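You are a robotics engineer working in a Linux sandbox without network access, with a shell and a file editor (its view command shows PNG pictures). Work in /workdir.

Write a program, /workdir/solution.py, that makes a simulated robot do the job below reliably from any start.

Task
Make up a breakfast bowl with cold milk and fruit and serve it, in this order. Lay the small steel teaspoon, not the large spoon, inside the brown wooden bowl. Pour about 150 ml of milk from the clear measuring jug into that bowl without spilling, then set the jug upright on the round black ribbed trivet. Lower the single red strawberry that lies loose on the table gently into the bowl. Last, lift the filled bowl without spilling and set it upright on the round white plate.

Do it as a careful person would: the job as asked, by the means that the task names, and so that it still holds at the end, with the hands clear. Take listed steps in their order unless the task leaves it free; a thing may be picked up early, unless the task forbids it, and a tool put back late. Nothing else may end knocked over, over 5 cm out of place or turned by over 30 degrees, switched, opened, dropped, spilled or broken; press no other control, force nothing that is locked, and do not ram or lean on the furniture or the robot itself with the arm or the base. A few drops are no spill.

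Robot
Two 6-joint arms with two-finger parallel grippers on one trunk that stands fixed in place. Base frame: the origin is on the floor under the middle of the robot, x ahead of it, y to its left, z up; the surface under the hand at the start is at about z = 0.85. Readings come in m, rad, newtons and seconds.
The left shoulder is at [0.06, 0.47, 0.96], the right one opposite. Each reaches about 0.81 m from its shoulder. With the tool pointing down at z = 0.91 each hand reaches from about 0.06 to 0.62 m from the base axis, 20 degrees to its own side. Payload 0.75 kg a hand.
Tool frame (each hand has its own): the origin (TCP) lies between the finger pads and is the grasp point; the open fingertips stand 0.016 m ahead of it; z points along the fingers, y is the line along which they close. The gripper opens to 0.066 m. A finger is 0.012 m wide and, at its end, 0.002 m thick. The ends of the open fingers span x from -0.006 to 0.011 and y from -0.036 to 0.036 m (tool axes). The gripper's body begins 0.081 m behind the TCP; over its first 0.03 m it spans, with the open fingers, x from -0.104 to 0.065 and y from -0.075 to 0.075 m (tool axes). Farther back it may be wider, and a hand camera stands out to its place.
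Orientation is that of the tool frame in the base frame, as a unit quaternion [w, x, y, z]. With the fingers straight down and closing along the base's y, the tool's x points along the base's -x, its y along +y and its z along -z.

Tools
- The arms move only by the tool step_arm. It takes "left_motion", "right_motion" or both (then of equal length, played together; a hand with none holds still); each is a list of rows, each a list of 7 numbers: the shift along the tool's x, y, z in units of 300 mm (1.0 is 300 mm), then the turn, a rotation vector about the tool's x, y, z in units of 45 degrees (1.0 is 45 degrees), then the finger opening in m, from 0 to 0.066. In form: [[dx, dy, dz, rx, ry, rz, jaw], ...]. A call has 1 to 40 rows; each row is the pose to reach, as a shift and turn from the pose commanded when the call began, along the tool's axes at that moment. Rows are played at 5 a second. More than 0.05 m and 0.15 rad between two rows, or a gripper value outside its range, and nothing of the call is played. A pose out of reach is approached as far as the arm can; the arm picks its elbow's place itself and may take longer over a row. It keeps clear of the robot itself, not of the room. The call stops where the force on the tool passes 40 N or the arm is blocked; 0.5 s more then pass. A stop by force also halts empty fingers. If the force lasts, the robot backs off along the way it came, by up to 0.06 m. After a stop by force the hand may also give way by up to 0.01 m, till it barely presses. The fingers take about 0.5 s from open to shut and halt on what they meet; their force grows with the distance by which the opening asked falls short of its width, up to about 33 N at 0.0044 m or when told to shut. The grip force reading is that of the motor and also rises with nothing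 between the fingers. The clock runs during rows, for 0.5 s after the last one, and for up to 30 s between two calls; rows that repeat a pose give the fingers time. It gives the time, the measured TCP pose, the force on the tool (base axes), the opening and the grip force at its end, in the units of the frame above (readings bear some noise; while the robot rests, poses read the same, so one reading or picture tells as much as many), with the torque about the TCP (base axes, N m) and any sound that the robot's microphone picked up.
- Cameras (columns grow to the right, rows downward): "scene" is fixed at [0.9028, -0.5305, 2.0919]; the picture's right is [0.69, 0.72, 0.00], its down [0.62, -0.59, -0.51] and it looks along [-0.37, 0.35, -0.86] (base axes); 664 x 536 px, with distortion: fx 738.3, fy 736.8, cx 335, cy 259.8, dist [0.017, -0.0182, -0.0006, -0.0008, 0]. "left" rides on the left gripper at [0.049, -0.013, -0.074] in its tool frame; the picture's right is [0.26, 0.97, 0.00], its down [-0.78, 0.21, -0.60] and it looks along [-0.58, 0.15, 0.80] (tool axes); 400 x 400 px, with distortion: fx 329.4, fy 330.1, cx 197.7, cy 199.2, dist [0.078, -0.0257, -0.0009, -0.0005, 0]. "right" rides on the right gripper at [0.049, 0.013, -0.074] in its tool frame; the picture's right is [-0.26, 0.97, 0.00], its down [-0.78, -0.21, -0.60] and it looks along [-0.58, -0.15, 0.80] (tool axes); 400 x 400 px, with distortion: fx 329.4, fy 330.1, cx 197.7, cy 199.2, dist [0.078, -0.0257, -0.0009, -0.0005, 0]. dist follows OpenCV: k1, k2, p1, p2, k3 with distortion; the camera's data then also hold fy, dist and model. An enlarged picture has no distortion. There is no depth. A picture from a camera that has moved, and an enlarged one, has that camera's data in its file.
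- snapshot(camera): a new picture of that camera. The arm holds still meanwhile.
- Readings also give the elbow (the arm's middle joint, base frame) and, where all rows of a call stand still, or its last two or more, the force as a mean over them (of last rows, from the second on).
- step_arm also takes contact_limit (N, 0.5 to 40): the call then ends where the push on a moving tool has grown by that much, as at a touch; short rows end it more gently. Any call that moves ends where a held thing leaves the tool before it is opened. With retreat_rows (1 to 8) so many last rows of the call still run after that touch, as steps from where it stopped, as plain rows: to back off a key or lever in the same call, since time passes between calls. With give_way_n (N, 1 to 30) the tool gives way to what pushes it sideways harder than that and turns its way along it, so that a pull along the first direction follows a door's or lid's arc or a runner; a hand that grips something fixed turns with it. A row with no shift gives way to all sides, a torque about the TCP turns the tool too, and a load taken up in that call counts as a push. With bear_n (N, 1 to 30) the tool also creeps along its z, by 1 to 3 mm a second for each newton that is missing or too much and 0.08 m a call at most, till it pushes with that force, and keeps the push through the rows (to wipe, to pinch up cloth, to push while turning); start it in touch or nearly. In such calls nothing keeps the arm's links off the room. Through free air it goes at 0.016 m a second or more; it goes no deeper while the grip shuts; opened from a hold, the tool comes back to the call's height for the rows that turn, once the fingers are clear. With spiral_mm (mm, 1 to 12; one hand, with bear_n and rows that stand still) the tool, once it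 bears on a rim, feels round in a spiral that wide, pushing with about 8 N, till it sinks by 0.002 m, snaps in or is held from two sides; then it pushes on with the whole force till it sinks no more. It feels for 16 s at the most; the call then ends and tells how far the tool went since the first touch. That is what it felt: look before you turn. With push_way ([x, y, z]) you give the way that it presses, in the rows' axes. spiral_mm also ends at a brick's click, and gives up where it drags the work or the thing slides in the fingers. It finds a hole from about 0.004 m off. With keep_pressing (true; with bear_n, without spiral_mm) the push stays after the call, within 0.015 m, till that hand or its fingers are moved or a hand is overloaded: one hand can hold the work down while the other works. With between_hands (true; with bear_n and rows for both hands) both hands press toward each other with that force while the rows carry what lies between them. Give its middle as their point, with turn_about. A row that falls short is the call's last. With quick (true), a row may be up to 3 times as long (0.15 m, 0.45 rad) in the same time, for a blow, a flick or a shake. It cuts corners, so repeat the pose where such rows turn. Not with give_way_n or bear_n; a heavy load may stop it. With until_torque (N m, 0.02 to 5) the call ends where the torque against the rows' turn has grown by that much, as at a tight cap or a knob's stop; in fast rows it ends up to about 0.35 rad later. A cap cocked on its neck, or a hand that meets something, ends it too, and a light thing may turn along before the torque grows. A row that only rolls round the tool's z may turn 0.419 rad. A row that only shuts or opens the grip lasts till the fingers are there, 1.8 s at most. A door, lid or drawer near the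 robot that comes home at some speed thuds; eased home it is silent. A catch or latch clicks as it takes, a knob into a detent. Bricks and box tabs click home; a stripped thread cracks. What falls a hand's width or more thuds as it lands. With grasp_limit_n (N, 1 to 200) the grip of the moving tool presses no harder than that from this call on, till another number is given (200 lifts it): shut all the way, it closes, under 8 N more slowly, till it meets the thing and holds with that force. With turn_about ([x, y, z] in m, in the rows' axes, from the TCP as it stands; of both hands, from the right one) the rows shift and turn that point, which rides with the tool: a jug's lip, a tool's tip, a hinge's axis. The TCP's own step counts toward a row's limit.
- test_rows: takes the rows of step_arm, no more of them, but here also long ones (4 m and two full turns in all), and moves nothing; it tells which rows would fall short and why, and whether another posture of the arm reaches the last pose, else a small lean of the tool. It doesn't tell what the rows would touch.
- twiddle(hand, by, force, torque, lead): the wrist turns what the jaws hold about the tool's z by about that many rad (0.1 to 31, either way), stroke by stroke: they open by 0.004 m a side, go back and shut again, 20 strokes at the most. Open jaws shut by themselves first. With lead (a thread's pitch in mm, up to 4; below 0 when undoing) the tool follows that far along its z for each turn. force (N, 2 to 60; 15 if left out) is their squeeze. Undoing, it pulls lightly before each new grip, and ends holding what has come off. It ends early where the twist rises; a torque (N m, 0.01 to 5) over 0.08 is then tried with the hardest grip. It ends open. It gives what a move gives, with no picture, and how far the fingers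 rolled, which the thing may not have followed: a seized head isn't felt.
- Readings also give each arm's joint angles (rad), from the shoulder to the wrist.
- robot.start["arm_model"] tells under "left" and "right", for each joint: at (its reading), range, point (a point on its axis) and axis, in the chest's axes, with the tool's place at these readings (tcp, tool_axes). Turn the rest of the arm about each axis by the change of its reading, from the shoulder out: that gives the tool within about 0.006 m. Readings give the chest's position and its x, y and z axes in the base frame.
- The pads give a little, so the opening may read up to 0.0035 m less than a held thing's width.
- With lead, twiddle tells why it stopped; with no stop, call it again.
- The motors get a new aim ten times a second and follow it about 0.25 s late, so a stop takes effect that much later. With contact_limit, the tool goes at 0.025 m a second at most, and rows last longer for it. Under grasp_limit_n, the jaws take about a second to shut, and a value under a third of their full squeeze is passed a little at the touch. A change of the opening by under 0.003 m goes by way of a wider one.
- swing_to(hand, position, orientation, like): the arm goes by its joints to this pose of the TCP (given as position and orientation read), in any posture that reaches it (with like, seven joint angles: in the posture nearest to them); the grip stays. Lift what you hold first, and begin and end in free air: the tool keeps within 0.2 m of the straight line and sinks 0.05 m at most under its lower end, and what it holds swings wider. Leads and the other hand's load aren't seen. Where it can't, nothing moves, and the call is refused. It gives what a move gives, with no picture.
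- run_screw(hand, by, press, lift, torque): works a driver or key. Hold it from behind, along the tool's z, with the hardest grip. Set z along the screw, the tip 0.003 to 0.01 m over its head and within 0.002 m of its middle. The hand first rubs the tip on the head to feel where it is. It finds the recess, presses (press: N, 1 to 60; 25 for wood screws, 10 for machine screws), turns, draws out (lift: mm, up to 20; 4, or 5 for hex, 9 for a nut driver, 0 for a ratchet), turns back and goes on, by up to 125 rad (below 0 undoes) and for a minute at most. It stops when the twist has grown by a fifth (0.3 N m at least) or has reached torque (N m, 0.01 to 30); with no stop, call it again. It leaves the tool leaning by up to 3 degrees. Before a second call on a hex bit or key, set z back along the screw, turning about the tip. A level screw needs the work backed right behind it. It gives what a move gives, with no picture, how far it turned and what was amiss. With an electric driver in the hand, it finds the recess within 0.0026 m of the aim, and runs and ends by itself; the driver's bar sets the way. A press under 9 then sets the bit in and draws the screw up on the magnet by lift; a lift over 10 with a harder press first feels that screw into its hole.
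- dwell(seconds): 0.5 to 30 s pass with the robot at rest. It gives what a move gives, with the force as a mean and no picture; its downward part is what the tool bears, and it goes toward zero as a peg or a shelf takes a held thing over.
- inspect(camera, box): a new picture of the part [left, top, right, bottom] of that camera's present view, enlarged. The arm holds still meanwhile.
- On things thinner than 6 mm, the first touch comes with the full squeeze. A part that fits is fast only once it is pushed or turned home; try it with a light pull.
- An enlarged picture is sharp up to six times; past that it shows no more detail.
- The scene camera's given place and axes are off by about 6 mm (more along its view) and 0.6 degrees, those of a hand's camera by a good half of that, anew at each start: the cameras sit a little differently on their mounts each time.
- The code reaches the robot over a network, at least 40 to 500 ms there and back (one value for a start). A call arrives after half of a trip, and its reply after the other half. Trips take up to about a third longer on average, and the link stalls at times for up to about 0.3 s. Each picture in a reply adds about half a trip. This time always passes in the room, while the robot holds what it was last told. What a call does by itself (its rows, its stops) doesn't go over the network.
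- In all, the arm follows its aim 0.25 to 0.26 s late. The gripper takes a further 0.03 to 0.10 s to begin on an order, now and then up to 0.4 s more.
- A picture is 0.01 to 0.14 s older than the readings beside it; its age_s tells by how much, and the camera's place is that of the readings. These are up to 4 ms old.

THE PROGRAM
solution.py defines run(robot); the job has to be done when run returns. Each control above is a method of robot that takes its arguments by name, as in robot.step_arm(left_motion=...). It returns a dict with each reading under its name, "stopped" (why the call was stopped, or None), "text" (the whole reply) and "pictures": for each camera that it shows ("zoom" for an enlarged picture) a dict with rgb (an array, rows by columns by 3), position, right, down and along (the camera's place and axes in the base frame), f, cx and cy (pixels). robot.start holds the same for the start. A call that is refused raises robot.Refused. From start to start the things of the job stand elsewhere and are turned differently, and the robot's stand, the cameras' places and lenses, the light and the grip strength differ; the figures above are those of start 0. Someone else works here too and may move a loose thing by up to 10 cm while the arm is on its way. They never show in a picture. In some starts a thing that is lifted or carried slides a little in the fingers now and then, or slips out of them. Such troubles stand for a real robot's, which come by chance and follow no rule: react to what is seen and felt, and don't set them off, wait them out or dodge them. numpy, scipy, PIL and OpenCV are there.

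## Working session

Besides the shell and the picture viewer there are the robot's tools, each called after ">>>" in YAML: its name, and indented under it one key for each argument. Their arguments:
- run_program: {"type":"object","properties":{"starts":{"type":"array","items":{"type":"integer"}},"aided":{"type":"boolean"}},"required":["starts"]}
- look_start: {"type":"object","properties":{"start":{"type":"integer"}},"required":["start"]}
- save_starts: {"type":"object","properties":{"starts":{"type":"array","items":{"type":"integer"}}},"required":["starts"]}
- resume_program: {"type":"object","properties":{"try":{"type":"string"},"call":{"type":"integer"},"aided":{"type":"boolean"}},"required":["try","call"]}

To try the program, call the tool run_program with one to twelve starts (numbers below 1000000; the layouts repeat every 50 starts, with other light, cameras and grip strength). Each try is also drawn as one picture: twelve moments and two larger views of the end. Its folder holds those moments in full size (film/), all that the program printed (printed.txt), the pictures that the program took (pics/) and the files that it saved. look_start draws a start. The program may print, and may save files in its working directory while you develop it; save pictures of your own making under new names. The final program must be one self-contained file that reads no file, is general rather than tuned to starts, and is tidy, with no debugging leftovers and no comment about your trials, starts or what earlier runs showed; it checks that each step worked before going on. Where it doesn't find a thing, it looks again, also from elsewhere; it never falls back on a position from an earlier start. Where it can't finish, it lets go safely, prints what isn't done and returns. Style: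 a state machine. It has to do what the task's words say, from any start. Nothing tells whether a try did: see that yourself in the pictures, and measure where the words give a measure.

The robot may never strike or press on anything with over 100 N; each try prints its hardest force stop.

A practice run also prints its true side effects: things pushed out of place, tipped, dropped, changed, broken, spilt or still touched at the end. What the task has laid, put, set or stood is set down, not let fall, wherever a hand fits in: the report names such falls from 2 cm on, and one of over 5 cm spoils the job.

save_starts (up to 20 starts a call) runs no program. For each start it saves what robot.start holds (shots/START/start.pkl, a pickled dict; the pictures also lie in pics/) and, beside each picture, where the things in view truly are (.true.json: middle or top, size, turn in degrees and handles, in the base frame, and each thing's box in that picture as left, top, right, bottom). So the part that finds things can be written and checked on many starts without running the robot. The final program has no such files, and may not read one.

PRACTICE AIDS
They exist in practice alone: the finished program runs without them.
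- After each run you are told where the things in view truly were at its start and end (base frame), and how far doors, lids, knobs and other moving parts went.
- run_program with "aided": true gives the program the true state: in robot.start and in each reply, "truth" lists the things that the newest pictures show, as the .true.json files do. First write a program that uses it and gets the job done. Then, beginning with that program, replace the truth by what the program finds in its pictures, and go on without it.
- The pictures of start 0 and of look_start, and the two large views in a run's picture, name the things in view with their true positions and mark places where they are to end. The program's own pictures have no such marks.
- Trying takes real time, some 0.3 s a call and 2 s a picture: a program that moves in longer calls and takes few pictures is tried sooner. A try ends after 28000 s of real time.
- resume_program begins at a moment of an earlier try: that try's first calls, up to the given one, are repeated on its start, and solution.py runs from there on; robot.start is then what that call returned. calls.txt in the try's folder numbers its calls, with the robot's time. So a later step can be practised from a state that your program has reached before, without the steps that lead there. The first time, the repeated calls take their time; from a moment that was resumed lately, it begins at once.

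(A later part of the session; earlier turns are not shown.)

```bash
cd /workdir && cat dev/src/e_job.py
```

```text
# ---------------------------------------------------------------- the job

class State(Enum):
    SURVEY = "look over the counter"
    FETCH_BOWL = "pick up the bowl to move it within easy reach"
    PARK_BOWL = "set the bowl down within easy reach"
    CHECK_SPOON = "see where the teaspoon is"
    TAKE_SPOON = "pick up the teaspoon"
    LAY_SPOON = "lay the teaspoon in the bowl"
    CHECK_JUG = "see where the jug is"
    TAKE_JUG = "pick up the jug"
    POUR = "pour the milk"
    STAND_JUG = "set the jug on the trivet"
    CHECK_BERRY = "see where the strawberry is"
    TAKE_BERRY = "pick up the strawberry"
    LOWER_BERRY = "lower the strawberry into the bowl"
    CHECK_BOWL = "see where the bowl is"
    TAKE_BOWL = "lift the bowl"
    SERVE = "set the bowl on the plate"
    DONE = "done"

    @property
    def is_check(self):
        return self.name.startswith("CHECK")


class Breakfast:
    """The state machine. Each state's method does its step and returns the next state.

    The work on a thing begins and ends in its CHECK state, which alone leads on to the next
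    thing. After trouble, a state is tried again if the thing is still held; else its CHECK is.
    """

    PORTION = 150
    VISITS = 9
    CLEAR = 1.13  # A sighting that counts less than this calls for a look from elsewhere.

    def __init__(self, robot):
        self.robot = robot
        readings = dict(robot.start)
        self.arms = [Arm(robot, side, readings) for side in ("left", "right")]
        self.plate, self.trivet = bases = Plate(), Trivet()
        self.bowl, self.jug = Bowl(*bases), Jug(*bases)
        self.berry, self.spoon = Strawberry(*bases, self.bowl), Teaspoon(*bases, self.bowl)
        self.things = self.plate, self.trivet, self.bowl, self.jug, self.berry, self.spoon
        self.planner = Planner(self.arms, self.things)
        self.overview = View(robot.start["pictures"]["scene"])
        self.gains = self.overview.balance()
        self.checkpoint = State.SURVEY
        self.visits = Counter()
        self.missed_from = []
        self.poured = 0

    def run(self):
        state = State.SURVEY
        while state is not State.DONE:
            LOG('==', state.name, self.arm.readings['time'], 'cpu', _time.process_time(), 'wall', _time.time() - _t0)  #DEV
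            self.visits[state] += 1
            if state.is_check:
                self.checkpoint = state
            if self.visits[state] > self.VISITS:
                return self.give_up(state)
            try:
                state = getattr(self, state.name.lower())()
            except (Trouble, self.robot.Refused) as trouble:
                print(f"While trying to {state.value}: {trouble}.")
                LOG('TROUBLE', trouble); self.zoom(origin(self.arm.tool), 0.2); LOG('   picture', len(_kept) - 1)  #DEV
                if not self.arm.load:
                    state = self.checkpoint
        print(f"Breakfast is served, with about {self.poured:.0f} ml of milk.")

    def give_up(self, state):
        """Sets down what is held, clears the hands and tells what is left to do."""
        for step in (self.put_back, self.let_go, self.clear):
            try:
                step()
            except (Trouble, self.robot.Refused) as trouble:
                print(f"While giving up: {trouble}.")
        states = list(State)
        left = states[max(states.index(state), states.index(self.checkpoint)):-1]
        print("Not done: " + "; ".join(step.value for step in left if not step.is_check) + ".")

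    # -- the states

    def survey(self):
        first = [(arm.mounted(self.robot.snapshot(camera=arm.side)["pictures"][arm.side]), arm.q, arm.read_tool)
                 for arm in self.arms]
        self.clear()
        tiles = table_grid([0.36, 0.72], [-0.34, 0, 0.36]).reshape(-1, 3)
        counter = CounterMap([self.zoom(place, 0.24) for place in tiles])
        for arm, sighting in zip(self.arms, first):
            arm.counter = counter
            arm.learn(*sighting)
        return State.CHECK_SPOON

    def fetch_bowl(self):
        return State.PARK_BOWL if self.take(self.bowl, self.spare_stage()) else self.checkpoint

    def park_bowl(self):
        self.set_down(self.bring(None, self.spare_stage)[-1])
        return self.checkpoint

    def check_spoon(self):
        self.clear()
        self.find(self.bowl, self.spoon)
        return State.CHECK_JUG if self.spoon.was_set_on(self.bowl, 0.05) else State.TAKE_SPOON

    def take_spoon(self):
        return State.LAY_SPOON if self.take(self.spoon, self.spoon_stage()) else State.FETCH_BOWL

    def lay_spoon(self):
        self.lay_in_bowl(self.spoon_stage)
        return State.CHECK_SPOON

    def check_jug(self):
        self.clear()
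        self.find(self.bowl, self.jug)
        return State.CHECK_BERRY if self.jug.was_set_on(self.trivet, 0.03) and not self.thirsty else State.TAKE_JUG

    def take_jug(self):
        self.find(self.trivet)
        stages = [self.pouring_stage()] * self.thirsty + [self.trivet_stage()]
        return State.POUR if self.take(self.jug, *stages) else State.FETCH_BOWL

    def pour(self):
        """Pours in doses while the idle hand's camera and the scene camera watch the level."""
        if not self.thirsty:
            return State.STAND_JUG
        frames = self.bring(self.bowl, self.pouring_stage, self.trivet_stage)
        spot = frames[0] @ inverse(tipped(0))
        try:
            self.look_from_above(self.idle_arm, self.bowl.place, shunned=self.planner.swept(self.arm, frames))
            self.tip(spot, 50, 0.09)
            self.arm.move(spot @ tipped(50) @ self.arm.grip)
            angle = 50
            for limit in (73, 77, 81):
                if self.thirsty:
                    angle = self.dose(spot, angle, limit)
            self.tip(spot, 0, 0.09)
        except Trouble:
            if self.arm.load:
                self.tip(spot, 0, 0.12)
            raise
        finally:
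            self.travel(self.idle_arm, self.idle_arm.parked)
        if self.thirsty:
            raise Trouble("too little milk came")
        return State.STAND_JUG

    def stand_jug(self):
        self.set_down(self.bring(self.trivet, self.trivet_stage)[-1])
        return State.CHECK_JUG

    def check_berry(self):
        self.clear()
        self.find(self.bowl, self.berry)
        return State.CHECK_BOWL if self.berry.was_set_on(self.bowl, 0.05) else State.TAKE_BERRY

    def take_berry(self):
        return State.LOWER_BERRY if self.take(self.berry, self.berry_stage()) else State.FETCH_BOWL

    def lower_berry(self):
        self.lay_in_bowl(self.berry_stage)
        return State.CHECK_BERRY

    def check_bowl(self):
        self.clear()
        self.find(self.bowl)
        return State.DONE if self.bowl.was_set_on(self.plate, 0.02) else State.TAKE_BOWL

    def take_bowl(self):
        self.find(self.plate)
        return State.SERVE if self.take(self.bowl, self.plate_stage()) else State.FETCH_BOWL

    def serve(self):
        self.set_down(self.bring(self.plate, self.plate_stage)[-1])
        return State.CHECK_BOWL

    # -- where things are to go

    def spoon_stage(self):
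        """Scoop on the bowl's floor and handle on its rim, not end on to the scene camera."""
        leaning = shift((0.0135, 0, 0.02)) @ turn(Y, rad(27))
        headings = ALL_ROUND[ALL_ROUND[:, :3, 0] @ heading(bearing(self.bowl.place - self.overview.eye)) < 0.8]
        frames = combine(shift(self.bowl.place), headings, leaning, turn(X, rad([0, -15, 15])))
        return descents(frames, 0.075), self.bowl

    def pouring_stage(self):
        return combine(shift(self.bowl.place), ALL_ROUND)[:, None] @ tipped(np.arange(0, 80, 13)), None

    def trivet_stage(self):
        return descents(self.jug.resting(shift(self.trivet.place) @ ALL_ROUND), 0.036), self.trivet

    def berry_stage(self):
        """Dipping into the milk, beside the spoon or just over its scoop."""
        places = [(-0.006, side * 0.02, 0.035) for side in (1, -1)] + [(0.01, side * 0.018, 0.037) for side in (1, -1)]
        frames = combine(shift(self.bowl.place), turn(Z, bearing(self.spoon.frame[:3, 0])),
                         shift(places + [(0.008, 0, 0.04)]), ALL_ROUND[::2], turn(X, rad([0, -14, 14, -24, 24])),
                         shift((-0.005, 0, -0.015)))
        return descents(frames, 0.072), self.bowl

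    def plate_stage(self):
        return descents(self.bowl.resting(shift(self.plate.place) @ ALL_ROUND), 0.035), self.plate

    def spare_place(self):
        """Where the bowl would have the most room about it, near the middle of both arms' reach."""
        middle = np.array([0.45, 0, TABLE])
        places = middle + offsets(0.015, 6)
        free = self.planner.distance(apply(shift(places), Bowl.HULL), self.arm, [self.bowl, *self.bowl.contents])
        return places[np.argmin(apart(places, middle) - 1.5 * np.minimum(free, 0.08) - 5 * np.minimum(free, 0.03))]

    def spare_stage(self):
        return descents(shift(self.spare_place()) @ ALL_ROUND, 0.035), None

    # -- seeing

    @property
    def idle_arm(self):
        return self.arms[self.arm is self.arms[0]]

    @property
    def clouds(self):
        return [cloud for arm in self.arms for cloud in arm.clouds()]

    def zoom(self, place, radius=0.15):
        """An enlarged picture of the scene around that place."""
        middle, half = self.overview.project(place + 0.03 * Z), radius / self.overview.footprint(place)
        size = np.array(self.overview.rgb.shape[1::-1])
        box = np.r_[np.clip(middle - half, 0, size - 60), np.clip(middle + half, 60, size)]
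        reply = self.robot.inspect(camera="scene", box=box.astype(int).tolist())
        KEEP('zoom', View(reply["pictures"]["zoom"], self.gains), reply, self.arm.carried if self.arm.load else None)  #DEV
        return View(reply["pictures"]["zoom"], self.gains)

    def spot(self, thing, view, enlarge, best=1.0):
        """Seeks the thing where it was last, then all over the picture; returns what the best sighting counts."""
        def guesses():
            if thing.frame is not None:
                yield thing.frame
            yield from thing.candidates(view)
            yield from (base.frame for base in thing.bases[::-1] if base.frame is not None)

        found = None
        for guess in guesses():
            close = self.zoom(origin(guess)) if enlarge else view
            frame, sure = thing.fit(close, guess)
            if sure > 0.5 * thing.SURE and apart(origin(frame), origin(guess)) > 0.012:
                frame, sure = thing.fit(close, frame)
            LOG('   fit', thing.name, 'scene' if enlarge else 'hand', sure, origin(frame), FMT(gap(guess, frame)), TRUE(thing, frame))  #DEV
            if sure * thing.weight(frame) > best:
                best, found = sure * thing.weight(frame), frame
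            if best > (1.2 if enlarge else 1.4):
                break
        if found is not None:
            thing.put(found)
        return best

    def glance(self, *wanted):
        """Brings the things up to date from the scene camera; returns what each wanted one's sighting counts."""
        view, counts = View(self.robot.snapshot(camera="scene")["pictures"]["scene"], self.gains), {}
        for thing in self.things:
            if thing in (self.plate, self.trivet) and {self.bowl, self.jug} & set(thing.contents):
                continue
            if thing in wanted:
                counts[thing] = self.spot(thing, view, True)
            elif thing is not self.arm.load and not thing.lies_on(self.bowl):
                if thing.frame is None or thing.missing([view], self.clouds):
                    self.spot(thing, view, True)
        return counts

    def look_from_above(self, arm, place, like=None, shunned=None):
        posture = self.planner.vantage(arm, place, arm.parked if like is None else like, shunned)
        if posture is not None:
            self.travel(arm, posture)
        return arm.look()

    def find(self, *wanted):
        """Finds these things, with the hand cameras where the scene camera does not show them clearly."""
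        last = {thing: thing.frame for thing in wanted}
        for thing, best in self.glance(*wanted).items():
            places = [origin(frame) for frame in (thing.frame, last[thing]) if frame is not None]
            places += list(table_grid([0.33, 0.55], [-0.01, -0.26, 0.24]).reshape(-1, 3))
            while places and best < self.CLEAR:
                place = places.pop(0)
                arm = self.idle_arm if self.arm.load else self.arms[int(place[1] < 0)]
                best = self.spot(thing, self.look_from_above(arm, place), False, best)
                self.travel(arm, arm.parked)
            if best <= 1:
                raise Trouble(f"the {thing.name} is not to be seen")

    def gone(self, thing):
        """Whether the hand's and the scene camera show that the thing has left its place.

        Missing it twice from the same spot only means that it is hard to see from there.
        """
        views = [self.arm.look(), self.zoom(thing.place)]
        spot = origin(self.arm.tool)
        LOG('   gone?', TRUE(thing, thing.frame))  #DEV
        thing.doubted = thing.missing(views, self.clouds) and all(norm(spot - old) > 0.006 for old in self.missed_from)
        if thing.doubted:
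            self.missed_from.append(spot)
        return thing.doubted

    # -- pouring

    @property
    def thirsty(self):
        return bool(self.poured < self.PORTION - 13)

    def tip(self, spot, end, speed):
        """Tips the held jug over the bowl, on or back, to so many degrees."""
        for _ in range(4):
            start = np.degrees(np.arccos(min(self.arm.carried[2, 2], 1)))
            angles = np.linspace(start, end, 2 + int(abs(end - start) / 4))[1:]
            if self.arm.follow(spot @ tipped(angles) @ self.arm.grip, speed):
                return
        raise Trouble("the arm is held up")

    def dose(self, spot, angle, limit):
        """Tips the jug on step by step, and back while the last of the portion is still on its way."""
        self.measure_milk()
        enough = self.poured + 0.83 * (self.PORTION - self.poured)
        self.tip(spot, angle, 0.05)
        while self.poured < enough and angle < limit:
            angle += np.interp(self.poured, [0, 15, 80, 110], [2.5, 1.8, 1.4, 0.8])
            self.tip(spot, angle, 0.05)
            self.measure_milk()
            LOG('   pour', angle, 'ml', self.poured, 't', self.arm.readings['time'], TRUE(self.jug, self.arm.carried))  #DEV
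        self.tip(spot, 50, 0.15)
        self.arm.note(self.robot.dwell(seconds=3))
        self.measure_milk()
        LOG('   settled', self.poured)  #DEV
        return angle

    def measure_milk(self):
        """Reads the amount in the bowl off the milk's edge, seen by two cameras."""
        levels, scores = np.arange(0.009, 0.05, 0.0002), []
        for view in (self.zoom(self.bowl.place, 0.1), self.idle_arm.look()):
            frame, sure = self.bowl.fit(view, self.bowl.frame)
            if sure > 0.6 * self.bowl.SURE and apart(origin(frame), self.bowl.place) < 0.02:
                scores.append(self.bowl.milk_scores(view, self.bowl.ranged(view, origin(frame)), levels))
                LOG('      milk', sure, FMT(gap(self.bowl.frame, frame)), scores[-1].max(), levels[scores[-1].argmax()])  #DEV
        if not scores:
            raise Trouble("the bowl is no longer under the spout")
        if np.sum(scores, 0).max() > 0.2 + 0.05 * len(scores):
            self.poured = self.bowl.millilitres(levels[np.sum(scores, 0).argmax()])
            self.jug.fill(Jug.FULL - self.poured)

    # -- handling

    def travel(self, arm, goal):
        """Takes the empty hand to a posture, over whatever is in between."""
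        for _ in range(4):
            if np.abs(arm.q - goal).max() < 0.08:
                return
            up, across, down = self.planner.transit(arm, goal)
            if np.abs(across[:, 4]).min() > 0.15:
                arm.play(np.r_[up, across, down])
            elif arm.play(up) and arm.swing(across[-1]):
                arm.play(down)
        raise Trouble("the arm is held up")

    def clear(self):
        """Backs the hands off along their fingers, takes them out of the way and opens them."""
        for arm in self.arms:
            if arm.jaw < OPEN:
                arm.back_off(arm.tool @ shift(Z, -APPROACH))
            self.travel(arm, arm.parked)
            if arm.jaw < OPEN:
                arm.set_jaw(OPEN)

    def take(self, thing, *stages):
        """Grips the thing to suit the stages to come and lifts it; False if the bowl should be moved first."""
        if not self.arm.load:
            thing.retakes = max(thing.retakes - 1, 0)
            cost, arm, grip, posture = self.planner.take(thing, stages)
            if cost > TIGHT and self.visits[State.FETCH_BOWL] < 2 and apart(self.spare_place(), self.bowl.place) > 0.03:
                return False
            if arm is None:
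                raise Trouble(f"there is no way to hold the {thing.name} that will do")
            LOG('   plan', cost, arm.side, 'lean', np.degrees(np.arccos(-grip[2, 2])), 'cam up', grip[2, 0], posture)  #DEV
            self.arm = arm
            if grip[2, 2] > -0.7:  # A hand that lies this flat sees too little counter to tell where it is.
                self.look_from_above(arm, thing.place, like=posture)
            self.travel(arm, arm.solve(thing.frame @ grip @ shift(Z, -APPROACH), np.sign(posture[4])))
            arm.look()
            arm.set_jaw(thing.JAWS[0])
            for short, within, speed in ((APPROACH - 0.01, 0.004, 0.08), (0.03, 0.002, 0.06), (0, 0.0015, 0.04)):
                arm.move(thing.frame @ grip @ shift(Z, -short), within, speed)
                if self.gone(thing):
                    raise Trouble(f"the {thing.name} is no longer where it was")
            LOG('   at grasp', FMT(gap(thing.frame @ grip, arm.tool)))  #DEV
            arm.grasp(thing, grip)
        self.arm.move(shift(Z, LIFT) @ thing.frame @ self.arm.grip, 0.005, 0.04)
        self.zoom(thing.place); LOG('   lifted', TRUE(thing, self.arm.carried), self.arm.read('opening'))  #DEV
        return True

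    def bring(self, target, *stages):
        """Carries the held thing to the start of the first stage, wherever its target now is."""
        arm, thing = self.arm, self.arm.load
        self.glance()
        stages = [stage() for stage in stages]
        cost, frames, way = self.planner.deliver(arm, thing, arm.grip, arm.q, arm.carried, stages)
        if not np.isfinite(cost):
            self.put_back()
            raise Trouble(f"the {thing.name} has to be held in another way")
        LOG('   carry', cost, 'height', (arm.kin.forward(way) @ inverse(arm.grip))[:, 2, 3].max() - TABLE + arm.error.at(arm.q)[2])  #DEV
        for part in np.split(way, [12, 22]):
            self.mind_hold()
            if not arm.play(part, thing.SPEED):
                raise Trouble("the arm is held up")
            LOG('   part', FMT(gap(arm.kin.forward(part[-1]), arm.read_tool)), 'bend', part[-1][2] - arm.kin.crook)  #DEV
        arm.move(frames[0] @ arm.grip, 0.006, thing.SPEED, slack=0.02)
        self.mind_hold()
        self.zoom(origin(self.arm.carried)); LOG('   brought', TRUE(self.arm.load, self.arm.carried), self.arm.read('opening'))  #DEV
        if target and self.gone(target):
            before = target.place
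            self.find(target)
            if apart(target.place, before) > 0.006:
                raise Trouble(f"the {target.name} has moved")
        return frames

    def mind_hold(self):
        """Looks whether a vessel has slid in the fingers, and if so brings it back up, level."""
        arm, meant = self.arm, self.arm.carried
        if isinstance(arm.load, Vessel):
            seen = arm.load.slid(self.zoom(origin(meant)), meant, origin(arm.tool))
            if seen is not None:
                arm.grip = inverse(seen) @ arm.tool
                arm.slide += meant[2, 3] - seen[2, 3]
                arm.move(meant @ arm.grip, 0.005, 0.04)
                raise Trouble(f"the {arm.load.name} seems to hang low in the fingers")

    def lay_in_bowl(self, stage):
        self.set_down(shift(Z, 0.004) @ self.bring(self.bowl, stage)[-1], rise=0.05)

    def set_down(self, frame, rise=0.0):
        """Lowers the held thing to just under this frame, or until something bears it, and lets go."""
        arm, unmet = self.arm, 0
        goal = frame @ arm.grip
        arm.move(shift(Z, 0.02) @ goal, 0.003, 0.04)
        for _ in range(16):
            height = origin(arm.tool)[2]
            arm.follow((shift(Z, height - 0.004 - goal[2, 3]) @ goal)[None], 0.03)
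            sunk, above = height - origin(arm.tool)[2], origin(arm.tool)[2] - goal[2, 3]
            unmet = max(0, unmet + 0.003 - sunk)
            LOG('      down', FMT(gap(goal, arm.tool)), unmet, arm.read('contact_force'))  #DEV
            borne = sunk < 0.0024 and unmet > np.interp(above, [-0.008, 0, 0.02], [0.0025, 0.008, 0.02])
            if borne or above < -0.003 - min(0.8 * arm.slide, 0.02):
                break
        self.zoom(origin(frame)); LOG('   set down', TRUE(arm.load, arm.carried))  #DEV
        self.let_go(rise)

    def put_back(self):
        """Sets the held thing down where it was taken, or else where it is."""
        arm, thing = self.arm, self.arm.load
        if thing:
            way, cost = self.planner.carry(arm, thing, arm.grip, arm.q, arm.carried, shift(Z, LIFT) @ thing.frame)
            if np.isfinite(cost):
                arm.play(way, thing.SPEED)
            self.set_down(thing.resting(arm.carried))

    def let_go(self, rise=0.0):
        if self.arm.load:
            _t, _tool = self.arm.load, self.arm.tool  #DEV
            self.arm.release(rise)
            self.zoom(_t.place); LOG('   opened', FMT(gap(_tool, self.arm.tool)), TRUE(_t, _tool @ inverse(self.arm.grip)))  #DEV


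def run(robot):
    try:  #DEV
        Breakfast(robot).run()  #DEV
    finally:  #DEV
        DUMP()  #DEV
    return  #DEV
    Breakfast(robot).run()
```

```bash
cd /workdir && cat dev/src/c_arm.py dev/src/d_plan.py
```

```text
# ---------------------------------------------------------------- arms

class Kinematics:
    """Waist, shoulder, elbow and a roll-pitch-roll wrist; all angles right-handed."""

    def __init__(self, model, chest):
        self.used = [i for i, (low, high) in enumerate(model["range"]) if high > low]
        mirror = np.sign(model["axis"][0][2])
        self.sign = np.array([mirror, 1, 1, mirror, 1, mirror])
        self.limits = np.sort(np.array(model["range"])[self.used] * self.sign[:, None], 1)
        shoulder, elbow, wrist = np.array(model["point"])[self.used][[1, 2, 4]]
        self.shoulder = shoulder + chest
        self.upper = np.linalg.norm(elbow - shoulder)
        self.fore = np.linalg.norm(wrist - elbow)
        self.hand = np.linalg.norm(model["tcp"] - wrist)
        self.crook = np.arccos((elbow - shoulder)[2] / self.upper) - model["at"][1]

    def angles(self, reading):
        return np.array(reading)[self.used] * self.sign

    def reading(self, q):
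        reading = np.zeros(7)
        reading[self.used] = q * self.sign
        return reading.tolist()

    def chain(self, q):
        """The tool's pose, and a point on and the axis of each joint."""
        q = np.moveaxis(q, -1, 0)
        waist = shift(self.shoulder) @ turn(Z, q[0])
        elbow = waist @ turn(Y, q[1] + self.crook) @ shift(Z, self.upper)
        wrist = elbow @ turn(Y, q[2] - self.crook) @ shift(Z, self.fore) @ turn(Z, q[3])
        tool = wrist @ turn(Y, q[4]) @ turn(Z, q[5]) @ shift(Z, self.hand)
        frames = np.stack([waist, waist, elbow, wrist, wrist, tool @ shift(Z, -self.hand)], -3)
        return tool, origin(frames), np.einsum("...jab,jb->...ja", frames[..., :3, :3], [Z, Y, Y, Z, Y, Z])

    def forward(self, q):
        return self.chain(q)[0]

    def reach(self, wrist):
        """The first three angles that bring the wrist to this point, or as near as can be."""
        wrist = wrist - self.shoulder
        cos = ((wrist ** 2).sum(-1) - self.upper ** 2 - self.fore ** 2) / (2 * self.upper * self.fore)
        bend = np.arccos(np.clip(cos, -1, 1))
        lean = np.arctan2(apart(wrist, 0), wrist[..., 2])
        lean -= np.arctan2(self.fore * np.sin(bend), self.upper + self.fore * np.cos(bend))
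        return [bearing(wrist), lean - self.crook, bend + self.crook]

    def solve(self, tool, branch):
        """The posture for this pose whose wrist is pitched to the side given by branch, 1 or -1."""
        arm = self.reach(apply(tool, -self.hand * Z))
        m = np.swapaxes(turn(Z, arm[0]) @ turn(Y, arm[1] + arm[2]), -1, -2) @ tool
        wrist = [bearing(branch * m[..., 2]), branch * np.arccos(np.clip(m[..., 2, 2], -1, 1)),
                 bearing(branch * m[..., 2, :2] * (-1, 1))]
        return np.stack(arm + wrist, -1)

    def raised(self, q, heights):
        """Postures like q with the wrist higher by each of these heights."""
        wrist = self.chain(q)[1][-1] - self.shoulder
        higher = wrist + np.outer(heights, Z)
        higher[:, :2] *= np.minimum(np.sqrt(np.maximum(max(norm(wrist), 0.56) ** 2 - higher[:, 2:] ** 2, 0.01))
                                    / apart(wrist, 0), 1)
        return np.c_[np.stack(self.reach(higher + self.shoulder), 1), np.tile(q[3:], (len(higher), 1))]

    def room(self, path):
        """The least angle along a path to a joint's end, a straight elbow or a straight wrist."""
        ends = np.minimum(path - self.limits[:, 0], self.limits[:, 1] - path).min(-1)
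        room = np.min([ends, (path[..., 2] - self.crook) / 2 - 0.1, np.abs(path[..., 4]) - 0.15], 0).min(-1)
        return np.where(np.abs(np.diff(path, axis=-2)).max((-1, -2), initial=0) < 1.2, room, -1)


class PoseError:
    """How far the tool truly lies from its reading, learnt from the poses that were seen.

    A Gaussian process whose main part is linear in the offsets and the sag of the joints and
    in the misplacement of the arm's foot, of the tool and of the scene camera.
    """

    SPREAD = np.repeat([0.03, 0.008, 0.015, 0.003, 0.0007, 0.005, 0.01], [6, 6, 3, 3, 3, 3, 3])
    LOCAL = np.repeat([0.002, 0.008], 3)
    NOISE = np.repeat([0.0004, 0.002], 3)

    def __init__(self, kinematics):
        self.kinematics = kinematics
        self.seen = []

    def basis(self, q):
        tool, points, axes = self.kinematics.chain(q)
        levers, frame = origin(tool)[..., None, :] - points, np.swapaxes(tool[..., :3, :3], -1, -2)
        zero = np.zeros_like(frame)
        eye, swept = zero + np.eye(3), np.cross(axes, levers)
        load = np.cross(axes, apply(tool, np.array([[-0.01, 0, -0.11]])) - points)[..., 2]
        sag = np.tanh(load / [1, 0.4, 0.3, 0.04, 0.04, 0.005])[..., None]
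        twists = np.block([[swept, axes], [swept * sag, axes * sag], [eye * (1, 1, 0.1), zero],
                           [np.cross(eye, levers[..., :1, :]), eye], [frame, zero], [zero, frame],
                           [eye * (origin(tool) - TABLE * Z)[..., None, :], zero]])
        return np.swapaxes(twists, -1, -2) * self.SPREAD

    def kinship(self, q):
        return np.exp(-0.5 * (((self.postures - q[..., None, :]) / [0.4, 0.3, 0.4, 0.6, 0.5, 0.8]) ** 2).sum(-1))

    def add(self, q, twist, covariance):
        self.seen.append((q, self.basis(q), twist, covariance + np.diag(self.NOISE ** 2)))
        self.postures = np.array([seen[0] for seen in self.seen])
        basis = np.concatenate([seen[1] for seen in self.seen])
        kernel = basis @ basis.T + np.kron(self.kinship(self.postures), np.diag(self.LOCAL ** 2))
        for i, seen in enumerate(self.seen):
            kernel[6 * i:6 * i + 6, 6 * i:6 * i + 6] += seen[3]
        weights = np.linalg.solve(kernel, np.concatenate([seen[2] for seen in self.seen]))
        self.linear, self.local = basis.T @ weights, weights.reshape(-1, 6) * self.LOCAL ** 2

    def at(self, q):
        return self.basis(q) @ self.linear + self.kinship(q) @ self.local if self.seen else np.zeros(6)


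# The three edges that outline a fingertip in the hand camera; y counts from the pad outward.
FINGER_EDGES = np.array([[[14.7, 15.5, -14.0], [8.6, 3.25, 15.4]],
                         [[8.6, 0.05, 15.4], [-0.7, 0.05, 15.4]],
                         [[-0.7, 0.05, 15.4], [-14.7, 3.9, -24.0]]]) / 1000


def fit_camera_mount(view, opening):
    """How far the camera sits off its given place, from a view posed in the tool's frame."""
    along = np.linspace(0.12, 0.88, 10)[:, None]
    finger = FINGER_EDGES[:, :1] * (1 - along) + FINGER_EDGES[:, 1:] * along + (0, opening / 2, 0)
    points = np.r_[finger, finger * (1, -1, 1)]
    uv = view.project(points)
    normals = unit(uv[:, -1:] - uv[:, :1])[..., ::-1] * (-1, 1) * np.repeat([1, -1], 3)[:, None, None]
    points, normals = points.reshape(-1, 3), np.repeat(normals[:, 0], len(along), 0)
    trials = np.mgrid[-12:13:1.5, -12:13:1.5, -18:19:3].reshape(3, -1).T / 1000 @ view.pose[:3, :3].T
    uv = view.project(points - trials[:, None])
    contrast = pixels(view.dark, uv - 4 * normals) - pixels(view.dark, uv + 4 * normals)
    offset = trials[np.argmax(np.clip(np.nan_to_num(contrast), -0.3, 0.3).mean(1))]
    for reach in (10, 5, 4):
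        steps = np.arange(-reach, reach + 0.1, 0.33)
        uv = view.project(points - offset)
        at, drop = steepest_drop(pixels(view.dark, uv[:, None] + normals[:, None] * steps[:, None]), steps)
        fit = least_squares(lambda x: (((view.project(points - x) - uv) * normals).sum(1) - at) * (drop > 0.04),
                            offset, loss="soft_l1", x_scale=1e-3)
        offset = fit.x
    return offset, np.mean((drop > 0.04) & (np.abs(fit.fun) < 1))


class Arm:
    """One arm with its hand camera. Poses are true ones; the readings are corrected for."""

    FRICTION = np.array([0.003, 0.012, 0.004, 0.003, 0.003, 0.003])
    FINGER = np.array([(4, 2, 16)] + [(side * x, y, z) for side in (-1, 1) for x, y, z in (
        (10, 8, 0), (17, 16, -20), (21.5, 19, -32), (26, 21.5, -44), (30, 24, -55))]) / 1000
    BODY = np.array([(x, y, z) for x in (-38, 33) for y in (-75, -38, 0, 38, 75) for z in (-78, -100)]
                    + [(x, y, z) for x, z in ((-113, -113), (-100, -96), (-70, -93), (-70, -137), (62, -83), (52, -66))
                       for y in (-25, 0, 25)]) / 1000

    def __init__(self, robot, side, readings):
        self.robot, self.side, self.readings = robot, side, readings
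        self.kin = Kinematics(robot.start["arm_model"][side], np.array(robot.start["chest position"]))
        self.error = PoseError(self.kin)
        self.parked = np.array([0.7 * np.sign(self.kin.shoulder[1]), -0.3, 1.6, 0, 1.7, 0])
        self.gains = View(robot.start["pictures"][side]).balance()
        self.counter = None
        self.mounts = []
        self.jaw = OPEN
        self.strain = np.zeros(6)
        self.load = self.grip = None
        self.slide = 0

    def read(self, name):
        return self.readings[f"{self.side}_{name}"]

    @property
    def q(self):
        return self.kin.angles(self.read("joint angles"))

    @property
    def read_tool(self):
        return pose(Rotation.from_quat(np.roll(self.read("orientation"), -1)).as_matrix(), self.read("position"))

    @property
    def tool(self):
        return nudge(self.read_tool, self.error.at(self.q))

    @property
    def carried(self):
        """The frame of the thing in the hand; grip is the tool's pose in that frame."""
        return self.tool @ inverse(self.grip)

    def hand(self, jaw):
        """Points on the hand, in the tool's frame."""
        finger = self.FINGER + jaw / 2 * Y
        return np.r_[finger, finger * (1, -1, 1), self.BODY]

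    def clouds(self):
        """Points about each part of the arm, and about its load."""
        hand, count = apply(self.tool, self.hand(self.read("opening"))), len(self.FINGER)
        clouds = np.split(hand, [count, 2 * count])
        joints = np.r_[self.kin.chain(self.q)[1][1:4], [apply(self.tool, -0.13 * Z)]]
        for link in zip(joints, joints[1:]):
            clouds.append(np.concatenate([end + side * np.eye(3) for end in link for side in (0.045, -0.045)]))
        return clouds + ([apply(self.carried, self.load.HULL)] if self.load else [])

    # -- seeing

    def mounted(self, data):
        """The picture, posed in the tool's frame."""
        view = View(data, self.gains)
        view = view.placed(inverse(self.read_tool) @ view.pose)
        if len(self.mounts) < 5 and self.read("opening") > 0.06:
            offset, support = fit_camera_mount(view, self.read("opening"))
            if support > 0.6:
                self.mounts.append(offset)
        return view.placed(shift(np.median(self.mounts or [np.zeros(3)], 0)) @ view.pose)

    def look(self):
        """A new picture of the hand camera, which also tells where the hand is."""
        reply = self.robot.snapshot(camera=self.side)
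        view = self.mounted(reply["pictures"][self.side])
        self.learn(view, self.q, self.read_tool)
        KEEP(self.side, view.placed(self.tool @ view.pose), reply, self.tool)  #DEV
        return view.placed(self.tool @ view.pose)

    def learn(self, view, q, read_tool):
        """Locates a hand camera's view on the counter and notes how far the reading was off."""
        guess = nudge(read_tool, self.error.at(q))
        found = self.counter.locate(view.placed(guess @ view.pose), 30 if self.error.seen else 70)
        if not found:
            LOG('  ', self.side, 'look: no match')  #DEV
            return
        camera, rays, points = found
        tool = camera @ inverse(view.pose)
        errors = [sighting_error(nudge(tool, step) @ view.pose, rays, points) for step in 1e-5 * np.eye(7, 6)]
        slopes = (np.array(errors[:6]) - errors[6]) / 1e-5
        patches = len(np.unique(np.round(points / 0.04), axis=0))
        covariance = inverse(slopes @ slopes.T) * 2 * len(points) / patches * (1 + (80 / len(points)) ** 4)
        covariance[:3, :3] += np.eye(3) * (0.006 * norm(points.mean(0) - origin(tool))) ** 2
        self.error.add(q, gap(read_tool, tool), covariance)
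        LOG('  ', self.side, 'look', len(points), 'err', FMT(gap(read_tool, tool)), 'new', FMT(gap(guess, tool)), 'sd', FMT(np.sqrt(np.diag(covariance))))  #DEV

    # -- moving

    def solve(self, tools, branch=None):
        """The postures that truly bring the tool to these poses."""
        branch = branch or np.sign(self.q[4])
        q = self.kin.solve(tools, branch)
        for _ in range(2):
            q = self.kin.solve(nudge(tools, -self.error.at(q)), branch)
        return q

    def note(self, reply):
        """Takes over the readings of a reply; False if the call was stopped."""
        self.readings.update(reply)
        if reply["stopped"] or 'sound' in reply['text']: LOG('STOP', reply["stopped"], [l for l in reply['text'].split('\n') if 'sound' in l], self.read('contact_force'), self.read('opening'))  #DEV
        if self.load: LOG('      opening', self.load.name, self.read('opening'))  #DEV
        if reply["stopped"]:
            self.strain = np.zeros(6)
        if self.load and self.read("opening") < self.load.WIDTH[0]:
            raise Trouble(f"the {self.unload(slipped=True).name} slipped out of the fingers")
        return not reply["stopped"]

    def command(self, rows, **options):
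        motion = [[*map(float, row), self.jaw] for row in rows]
        return self.note(self.robot.step_arm(**{f"{self.side}_motion": motion}, **options))

    def play(self, path, speed=0.25):
        """Runs through the postures, easing in and out, each joint led by its friction."""
        path = np.r_[[self.q], path]
        tools = self.kin.forward(path)
        steps = gap(tools[:-1], tools[1:])
        cost = np.max([norm(steps[:, :3], axis=1), 0.35 * norm(steps[:, 3:], axis=1),
                       0.15 * np.abs(np.diff(path, axis=0)).max(1)], 0)
        least = np.maximum(norm(steps[:, :3], axis=1) / 0.16, norm(steps[:, 3:], axis=1) / 0.48)
        clock = np.r_[0, np.cumsum(np.maximum(cost / speed, least) + 1e-9)]
        phase = np.linspace(0, 1, int(clock[-1] * 5) + 4)
        times = clock[-1] * phase ** 2 * (3 - 2 * phase)
        path = np.stack([np.interp(times, clock, joint) for joint in path.T], 1)
        strains = [self.strain]
        for step in np.diff(path, axis=0):
            strains.append(np.clip(strains[-1] + 3 * step, -self.FRICTION, self.FRICTION))
        aims = self.kin.forward(path + strains - self.strain)
        aims = np.r_[aims[:1], line(*aims, step=(0.049, 0.147))]
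        for first in range(0, len(aims) - 1, 40):
            rows = gap(np.eye(4), inverse(aims[first]) @ aims[first + 1:first + 41])
            if not self.command(rows / np.repeat([0.3, np.pi / 4], 3)):
                return False
        self.strain = np.clip(strains[-1] + path[-1] - self.q, -self.FRICTION, self.FRICTION)
        return True

    def follow(self, tools, speed=0.1):
        """Through these poses; False if it was stopped."""
        path = self.solve(tools)
        if self.kin.room(path) < -0.09:
            raise Trouble("a pose is out of reach")
        done = self.play(path, speed)
        if VERBOSE: LOG('      step', self.side, tools[-1][:3, 3], FMT(gap(tools[-1], self.tool)), self.read('contact_force'))  #DEV
        return done

    def miss(self, goal):
        twist = gap(self.tool, goal)
        return max(norm(twist[:3]), 0.1 * norm(twist[3:]))

    def move(self, goal, within=0.004, speed=0.1, slack=0.008):
        """Straight to the goal, correcting until the tool is there."""
        pushed = 0
        while self.miss(goal) > within and pushed < 0.04:
            self.follow(line(self.tool, goal), speed)
            pushed += max(self.miss(goal), 0.006)
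        if self.miss(goal) > within + slack:
            raise Trouble("the arm is held up")

    def swing(self, q):
        """By the joints to the posture q."""
        tool = self.kin.forward(q)
        self.strain = np.zeros(6)
        return self.note(self.robot.swing_to(
            hand=self.side, position=origin(tool).tolist(), like=self.kin.reading(q),
            orientation=np.roll(Rotation.from_matrix(tool[:3, :3]).as_quat(), 1).tolist()))

    def set_jaw(self, opening, force=200):
        self.jaw, self.load = opening, None
        self.command(np.zeros((5 if opening else 10, 6)), grasp_limit_n=force)
        return self.read("opening")

    def back_off(self, goal):
        """Straight toward the goal, as far as that is in reach."""
        tools = line(self.tool, goal)
        tools = tools[np.logical_and.accumulate(self.kin.room(self.solve(tools)[:, None]) > -0.09)]
        if len(tools):
            self.follow(tools, 0.06)

    def grasp(self, thing, grip):
        """Shuts the fingers, which centre the thing between them."""
        width = self.set_jaw(0, thing.FORCE)
        LOG('   width', width, self.read('finger_force'))  #DEV
        if not thing.WIDTH[0] < width < thing.WIDTH[1]:
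            self.set_jaw(thing.JAWS[0])
            thing.doubted = True
            raise Trouble(f"the fingers did not close on the {thing.name}")
        reached = inverse(thing.frame) @ self.tool
        self.load, self.grip, self.slide = thing, reached @ shift(Y, origin(inverse(reached) @ grip)[1]), 0

    def unload(self, slipped=False):
        """Notes that the thing has left the hand and come to rest under it."""
        thing, self.load = self.load, None
        thing.put(thing.resting(self.carried))
        thing.retakes = thing.RETAKES if slipped and origin(self.carried)[2] - thing.place[2] > 0.025 else 0
        return thing

    def release(self, rise):
        """Opens the fingers and takes them off the thing: up by so much, or else a little way back."""
        goal = shift(Z, rise) @ self.tool if rise else self.tool @ shift(Z, -0.02)
        self.set_jaw(self.unload().JAWS[1])
        self.back_off(goal)


# ---------------------------------------------------------------- planning

APPROACH = 0.07
LIFT = 0.035
TIGHT = 10  # The cost of a way that may brush something.
ALL_ROUND = turn(Z, rad(np.arange(0, 360, 15)))


def descents(frames, height):
    """For each frame, the way down onto it from that height."""
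    return shift(Z, np.linspace(height, 0, 3)) @ frames[:, None]


def tipped(degrees):
    """The jug's frame when tipped so far, in a frame at the bowl whose x points toward the jug."""
    back = np.interp(degrees, [0, 30, 45, 60], [0.095, 0.05, 0.03, 0.02])
    high = np.interp(degrees, [0, 15, 30, 45, 60], [0.183, 0.173, 0.153, 0.126, 0.1])
    return shift(X, back) @ shift(Z, high) @ turn(Y, -rad(degrees)) @ shift(-Jug.LIP)


def segment_distance(points, start, end):
    along, points = (end - start)[..., None, :], points - start[..., None, :]
    share = np.clip((points * along).sum(-1) / (along ** 2).sum(-1), 0, 1)
    return norm(points - share[..., None] * along, axis=-1)


class Planner:
    """Chooses grips, postures and ways that are in reach and keep clear of the other things.

    A stage is a stack of alternatives, each a short run of frames for the held thing.
    """

    def __init__(self, arms, things):
        self.arms, self.things = arms, things
        self.tried = []

    @staticmethod
    def limbs(tool, joints):
        """Points along the forearm and the back of the hand."""
        elbow, wrist, palm = joints[..., 2, :], joints[..., 3, :], apply(tool, -0.13 * Z)
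        return np.concatenate([np.linspace(elbow, wrist, 7, axis=-2), np.linspace(wrist, palm, 3, axis=-2)], -2)

    def points(self, arm, q):
        tool, joints, _ = arm.kin.chain(q)
        return np.concatenate([apply(tool, arm.hand(OPEN)), self.limbs(tool, joints)], -2)

    def swept(self, arm, frames):
        """Points that the arm and its load pass while that goes through these frames."""
        return np.vstack([*self.points(arm, arm.solve(frames @ arm.grip)), *apply(frames, arm.load.HULL)])

    def distance(self, points, arm, skip, solid=False):
        """From the nearest of the points to anything but this arm and the things in skip; solid fills hollows."""
        other = self.arms[arm is self.arms[0]]
        tool, joints, _ = other.kin.chain(other.q)
        posts = [thing.posts for thing in self.things if thing.frame is not None and thing not in skip]
        posts.append([(*point + 0.04 * Z, 0, 0.06) for point in self.limbs(tool, joints)[::2]])
        posts.append([(*apply(tool, -0.07 * Z) + 0.08 * Z, 0, 0.12), (*arm.kin.shoulder + 0.03 * Z, 0, 0.085)])
        least = np.inf
        for *top, inner, outer in np.concatenate(posts):
            radius, above = apart(points, top), points[..., 2] - top[2]
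            beside = radius - outer if solid or not inner else np.maximum(radius - outer, inner - radius)
            outside = np.hypot(np.maximum(beside, 0), np.maximum(above, 0))
            least = np.minimum(least, outside + np.minimum(np.maximum(beside, above), 0))
        return least.min(-1)

    def clearance(self, arm, q, thing=None, grip=None, support=None):
        """The free space in each posture, about a hand that is empty, at a thing or gripping it."""
        tool, joints, _ = arm.kin.chain(q)
        tool = nudge(tool, arm.error.at(q))
        jaw = OPEN if thing is None else thing.JAWS[grip is not None]
        hand, limbs = apply(tool, arm.hand(jaw)), self.limbs(tool, joints)
        fingers, body = np.split(hand, [-len(arm.BODY)], -2)
        lowest = (body if thing else hand)[..., 2].min(-1)
        moving = [thing] if grip is None else [thing, *thing.contents]
        gaps = [self.distance(fingers, arm, moving), self.distance(body, arm, moving, solid=True),
                self.distance(limbs, arm, moving) - 0.035, lowest - TABLE, limbs[..., 2].min(-1) - TABLE - 0.04]
        if grip is not None:
            load = apply(tool @ inverse(grip), thing.HULL)
            gaps.append(self.distance(load, arm, [*moving, support, *(support.contents if support else [])]))
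            hand = np.concatenate([hand, load], -2)
        for link in (1, 2):
            gaps.append(segment_distance(hand, joints[..., link, :], joints[..., link + 1, :]).min(-1) - 0.035)
        return np.min(gaps, 0)

    def rate(self, arm, tools, branch, *held):
        """The postures for these runs of poses and how awkward each run is; infinite if impossible."""
        paths, cost = arm.kin.solve(tools, branch), np.full(len(tools), np.inf)
        hopeful = arm.kin.room(paths) > -0.101
        hopeful &= norm(apply(tools, -arm.kin.hand * Z) - arm.kin.shoulder, axis=-1).max(1) < 0.62
        if hopeful.any():
            paths[hopeful] = arm.solve(tools[hopeful], branch)
            room, free = arm.kin.room(paths[hopeful]), self.clearance(arm, paths[hopeful], *held).min(1)
            awkward = np.maximum(1 - room / 0.25, 0) ** 2 + 3 * np.maximum(1 - free / 0.025, 0) ** 2
            awkward += 6 * np.maximum(0.9 + arm.kin.crook - paths[hopeful, :, 2].min(1), 0) ** 2
            cost[hopeful] = np.where((room > 0) & (free > -0.005), awkward + TIGHT * (free < 0.002), np.inf)
        return paths, cost

    def carry(self, arm, thing, grip, q, start, end):
        """Postures that take a thing from one frame to another, level and low where that can be."""
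        spin = gap(start, end)[5]
        share = np.linspace(0, 1, 25)
        aside = np.cross(Z, unit(origin(end) - origin(start)))
        ways = [(6 * rise + abs(bulge) + 0.03 * abs(yaw), rise, bulge, yaw)
                for rise in (0, 0.02, 0.06, 0.1)
                for bulge in (0, 0.04, -0.04, 0.09, -0.09, 0.15, -0.15)
                for yaw in (spin, spin - np.copysign(2 * np.pi, spin))]
        runs = []
        for _, rise, bulge, yaw in ways:
            rest = gap(start, turn(Z, -yaw) @ end)[3:]
            places = np.linspace(origin(start), origin(end), 25) + np.outer(np.sin(np.pi * share), bulge * aside)
            places[:, 2] = places[:, 2].max() + rise
            across = shift(places) @ turn(Z, share * yaw) @ turn(rest, share) @ pose(start[:3, :3])
            runs.append(np.r_[shift(origin(across[0]) - origin(start), share[3::5]) @ start, across,
                              shift(origin(across[-1]) - origin(end), share[20::-5]) @ end])
        paths, cost = self.rate(arm, np.array(runs) @ grip, np.sign(q[4]), thing, grip)
        cost += [3 * way[0] for way in ways]
        return paths[np.argmin(cost)], cost.min()

    def deliver(self, arm, thing, grip, q, start, stages):
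        """The cost of all the (stage, support) to come, the first one's frames and the way there."""
        if not stages:
            return 0, None, None
        stage, support = stages[0]
        paths, cost = self.rate(arm, stage @ grip, np.sign(q[4]), thing, grip, support)
        cost += 0.05 * np.abs(paths[:, 0] - q).sum(1)
        best = (np.inf, None, None)
        for i in np.argsort(cost)[:10]:
            if cost[i] + 0.3 * len(stages) >= best[0]:
                break
            way, effort = self.carry(arm, thing, grip, q, start, stage[i, 0])
            if cost[i] + effort < best[0]:
                effort += self.deliver(arm, thing, grip, paths[i, 0], stage[i, 0], stages[1:])[0]
            best = min(best, (cost[i] + effort, stage[i], way), key=lambda plan: plan[0])
        return best

    def take(self, thing, stages):
        """The arm, grip and posture to start from that best serve all the (stage, support) to come."""
        grips, frame = thing.GRIPS, thing.frame
        lifted = shift(Z, LIFT) @ frame
        tools = np.stack([frame @ grips @ shift(Z, -APPROACH), frame @ grips, lifted @ grips], 1)
        worn = np.array([max(sum(np.array_equal(grip, tried) for tried in self.tried) - 1, 0) for grip in grips])
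        choices = []
        for arm in self.arms:
            for branch in (1, -1):
                paths, cost = self.rate(arm, tools, branch, thing)
                cost += 1 + grips[:, 2, 2] + 0.5 * worn
                for i in np.flatnonzero(np.isfinite(cost)):
                    hope, q = cost[i], paths[i, -1]
                    for stage, support in stages:
                        postures, costs = self.rate(arm, stage @ grips[i], branch, thing, grips[i], support)
                        costs += 0.05 * np.abs(postures[:, 0] - q).sum(1)
                        hope, q = hope + costs.min(), postures[np.argmin(costs), 0]
                    choices.append((hope, cost[i], arm, grips[i], paths[i]))
        best = (np.inf, None, None, None)
        for count, (hope, cost, arm, grip, path) in enumerate(sorted(choices, key=lambda choice: choice[0])):
            if hope + 0.2 >= best[0] or count > (5 if np.isfinite(best[0]) else 20):
                break
            cost += self.deliver(arm, thing, grip, path[-1], lifted, stages)[0]
            best = min(best, (cost, arm, grip, path[0]), key=lambda plan: plan[0])
        self.tried.append(best[2])
        return best

    def transit(self, arm, goal):
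        """Postures up, across and down that take the empty hand to the posture goal."""
        needed = min(0.04, self.clearance(arm, np.array([arm.q, goal])).min() - 0.004)
        ways = []
        for height in np.arange(0.95, 1.41, 0.05):
            up, down = (arm.kin.raised(q, np.linspace(0, max(height - arm.kin.chain(q)[1][-1, 2], 0), 8))
                        for q in (arm.q, goal))
            way = up, np.linspace(up[-1], down[-1], 40), down[::-1]
            free = [self.clearance(arm, part) for part in way]
            spare = min(np.concatenate(free).min() - needed, free[1][4:-4].min() - 0.04)
            ways.append((min(spare, 0) - 0.01 * height, way))
        return max(ways, key=lambda way: way[0])[1]

    def vantage(self, arm, target, like, shunned):
        """A posture like the given one whose camera looks at the target, away from the shunned points."""
        above = turn(Y, rad(201)) @ shift([(0.08, 0, -0.24), (0.1, 0, -0.3)])
        tools = combine(shift(target), ALL_ROUND[::2], turn(Y, rad([15, 30, 42])), ALL_ROUND[::2], above)
        paths, cost = self.rate(arm, tools[:, None], np.sign(like[4]))
        cost += 0.06 * np.abs(paths[:, 0] - like)[:, 3:].sum(1) + apart(apply(tools, -0.07 * Z), target)
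        if shunned is not None:
            cost += 20 * np.maximum(0.12 - KDTree(shunned).query(self.points(arm, paths[:, 0]))[0].min(1), 0)
        return paths[np.argmin(cost), 0] if np.isfinite(cost.min()) else None
```

```bash
cd /workdir && ls; ls runs 2>/dev/null | tail -40; cat dev/src/z_dev.py
```

```text
dev
pics
runs
shots
solution.py
start0
020_start218
020_start219
020_start220
020_start221
020_start222
020_start223
021_start213
022_start212
022_start213
022_start214
022_start215
022_start220
022_start223
034_start1005
034_start1033
034_start1049
034_start1059
034_start1062
034_start1067
034_start1106
034_start1111
034_start1117
034_start1134
034_start1195
034_start213
035_start1195
036_start1059
037_start1134
038_start1195
039_start1059
040_start1134
041_start1005
042_start1033
043_start1049
044_start1062
045_start1067
046_start1106
047_start1111
048_start1117
049_start213
import pickle as _pk, time as _time  #DEV
np.set_printoptions(suppress=True, linewidth=200, precision=3, legacy='1.25')  #DEV
VERBOSE = True  #DEV
def FMT(t): return '[%.1f %.1f %.1f | %.1f %.1f %.1f]' % (*(t[:3] * 1000), *np.degrees(t[3:]))  #DEV
_logf = None  #DEV
def LOG(*a):  #DEV
    global _logf  #DEV
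    if _logf is None: _logf = open('log.txt', 'w')  #DEV
    print(*[round(float(x), 4) if isinstance(x, (float, np.floating)) else x for x in a], file=_logf, flush=True)  #DEV
_kept, _true = [], {}  #DEV
def KEEP(kind, view, reply, tool=None):  #DEV
    for t in reply.get('truth', []):  #DEV
        if 'centre' in t: _true[t['name']] = t  #DEV
    _kept.append(dict(kind=kind, jpg=cv2.imencode('.png', view.rgb.clip(0, 255).astype(np.uint8))[1], gains=view.gains, pose=view.pose, focal=view.focal, centre=view.centre, dist=view.dist, truth=dict(_true), tool=tool))  #DEV
def TRUE(thing, frame):  #DEV
    t = _true.get({'jug': 'measuring jug', 'plate': 'side plate'}.get(thing.name, thing.name))  #DEV
    if not t: return '#%d' % (len(_kept) - 1)  #DEV
    c = apply(frame, np.array({'jug': (.0145, 0, .0725), 'wooden bowl': (0, 0, .0315), 'teaspoon': (-.046, 0, .007), 'strawberry': (0, 0, .013), 'plate': (0, 0, .01), 'trivet': (0, 0, .009)}[thing.name]))  #DEV
    return '#%d true-est [%.0f %.0f %.0f] yaw %.0f tilt %s/%.1f' % (len(_kept) - 1, *((t['centre'] - c) * 1000), np.degrees(wrap(rad(t['yaw']) - bearing(frame[:3, 0]))), t['tilt'], np.degrees(np.arccos(min(1, frame[2, 2]))))  #DEV
def DUMP(): _pk.dump(_kept, open('views.pkl', 'wb'))  #DEV
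def wrap(angle): return (angle + np.pi) % (2 * np.pi) - np.pi  #DEV
_t0 = _time.time()  #DEV
```

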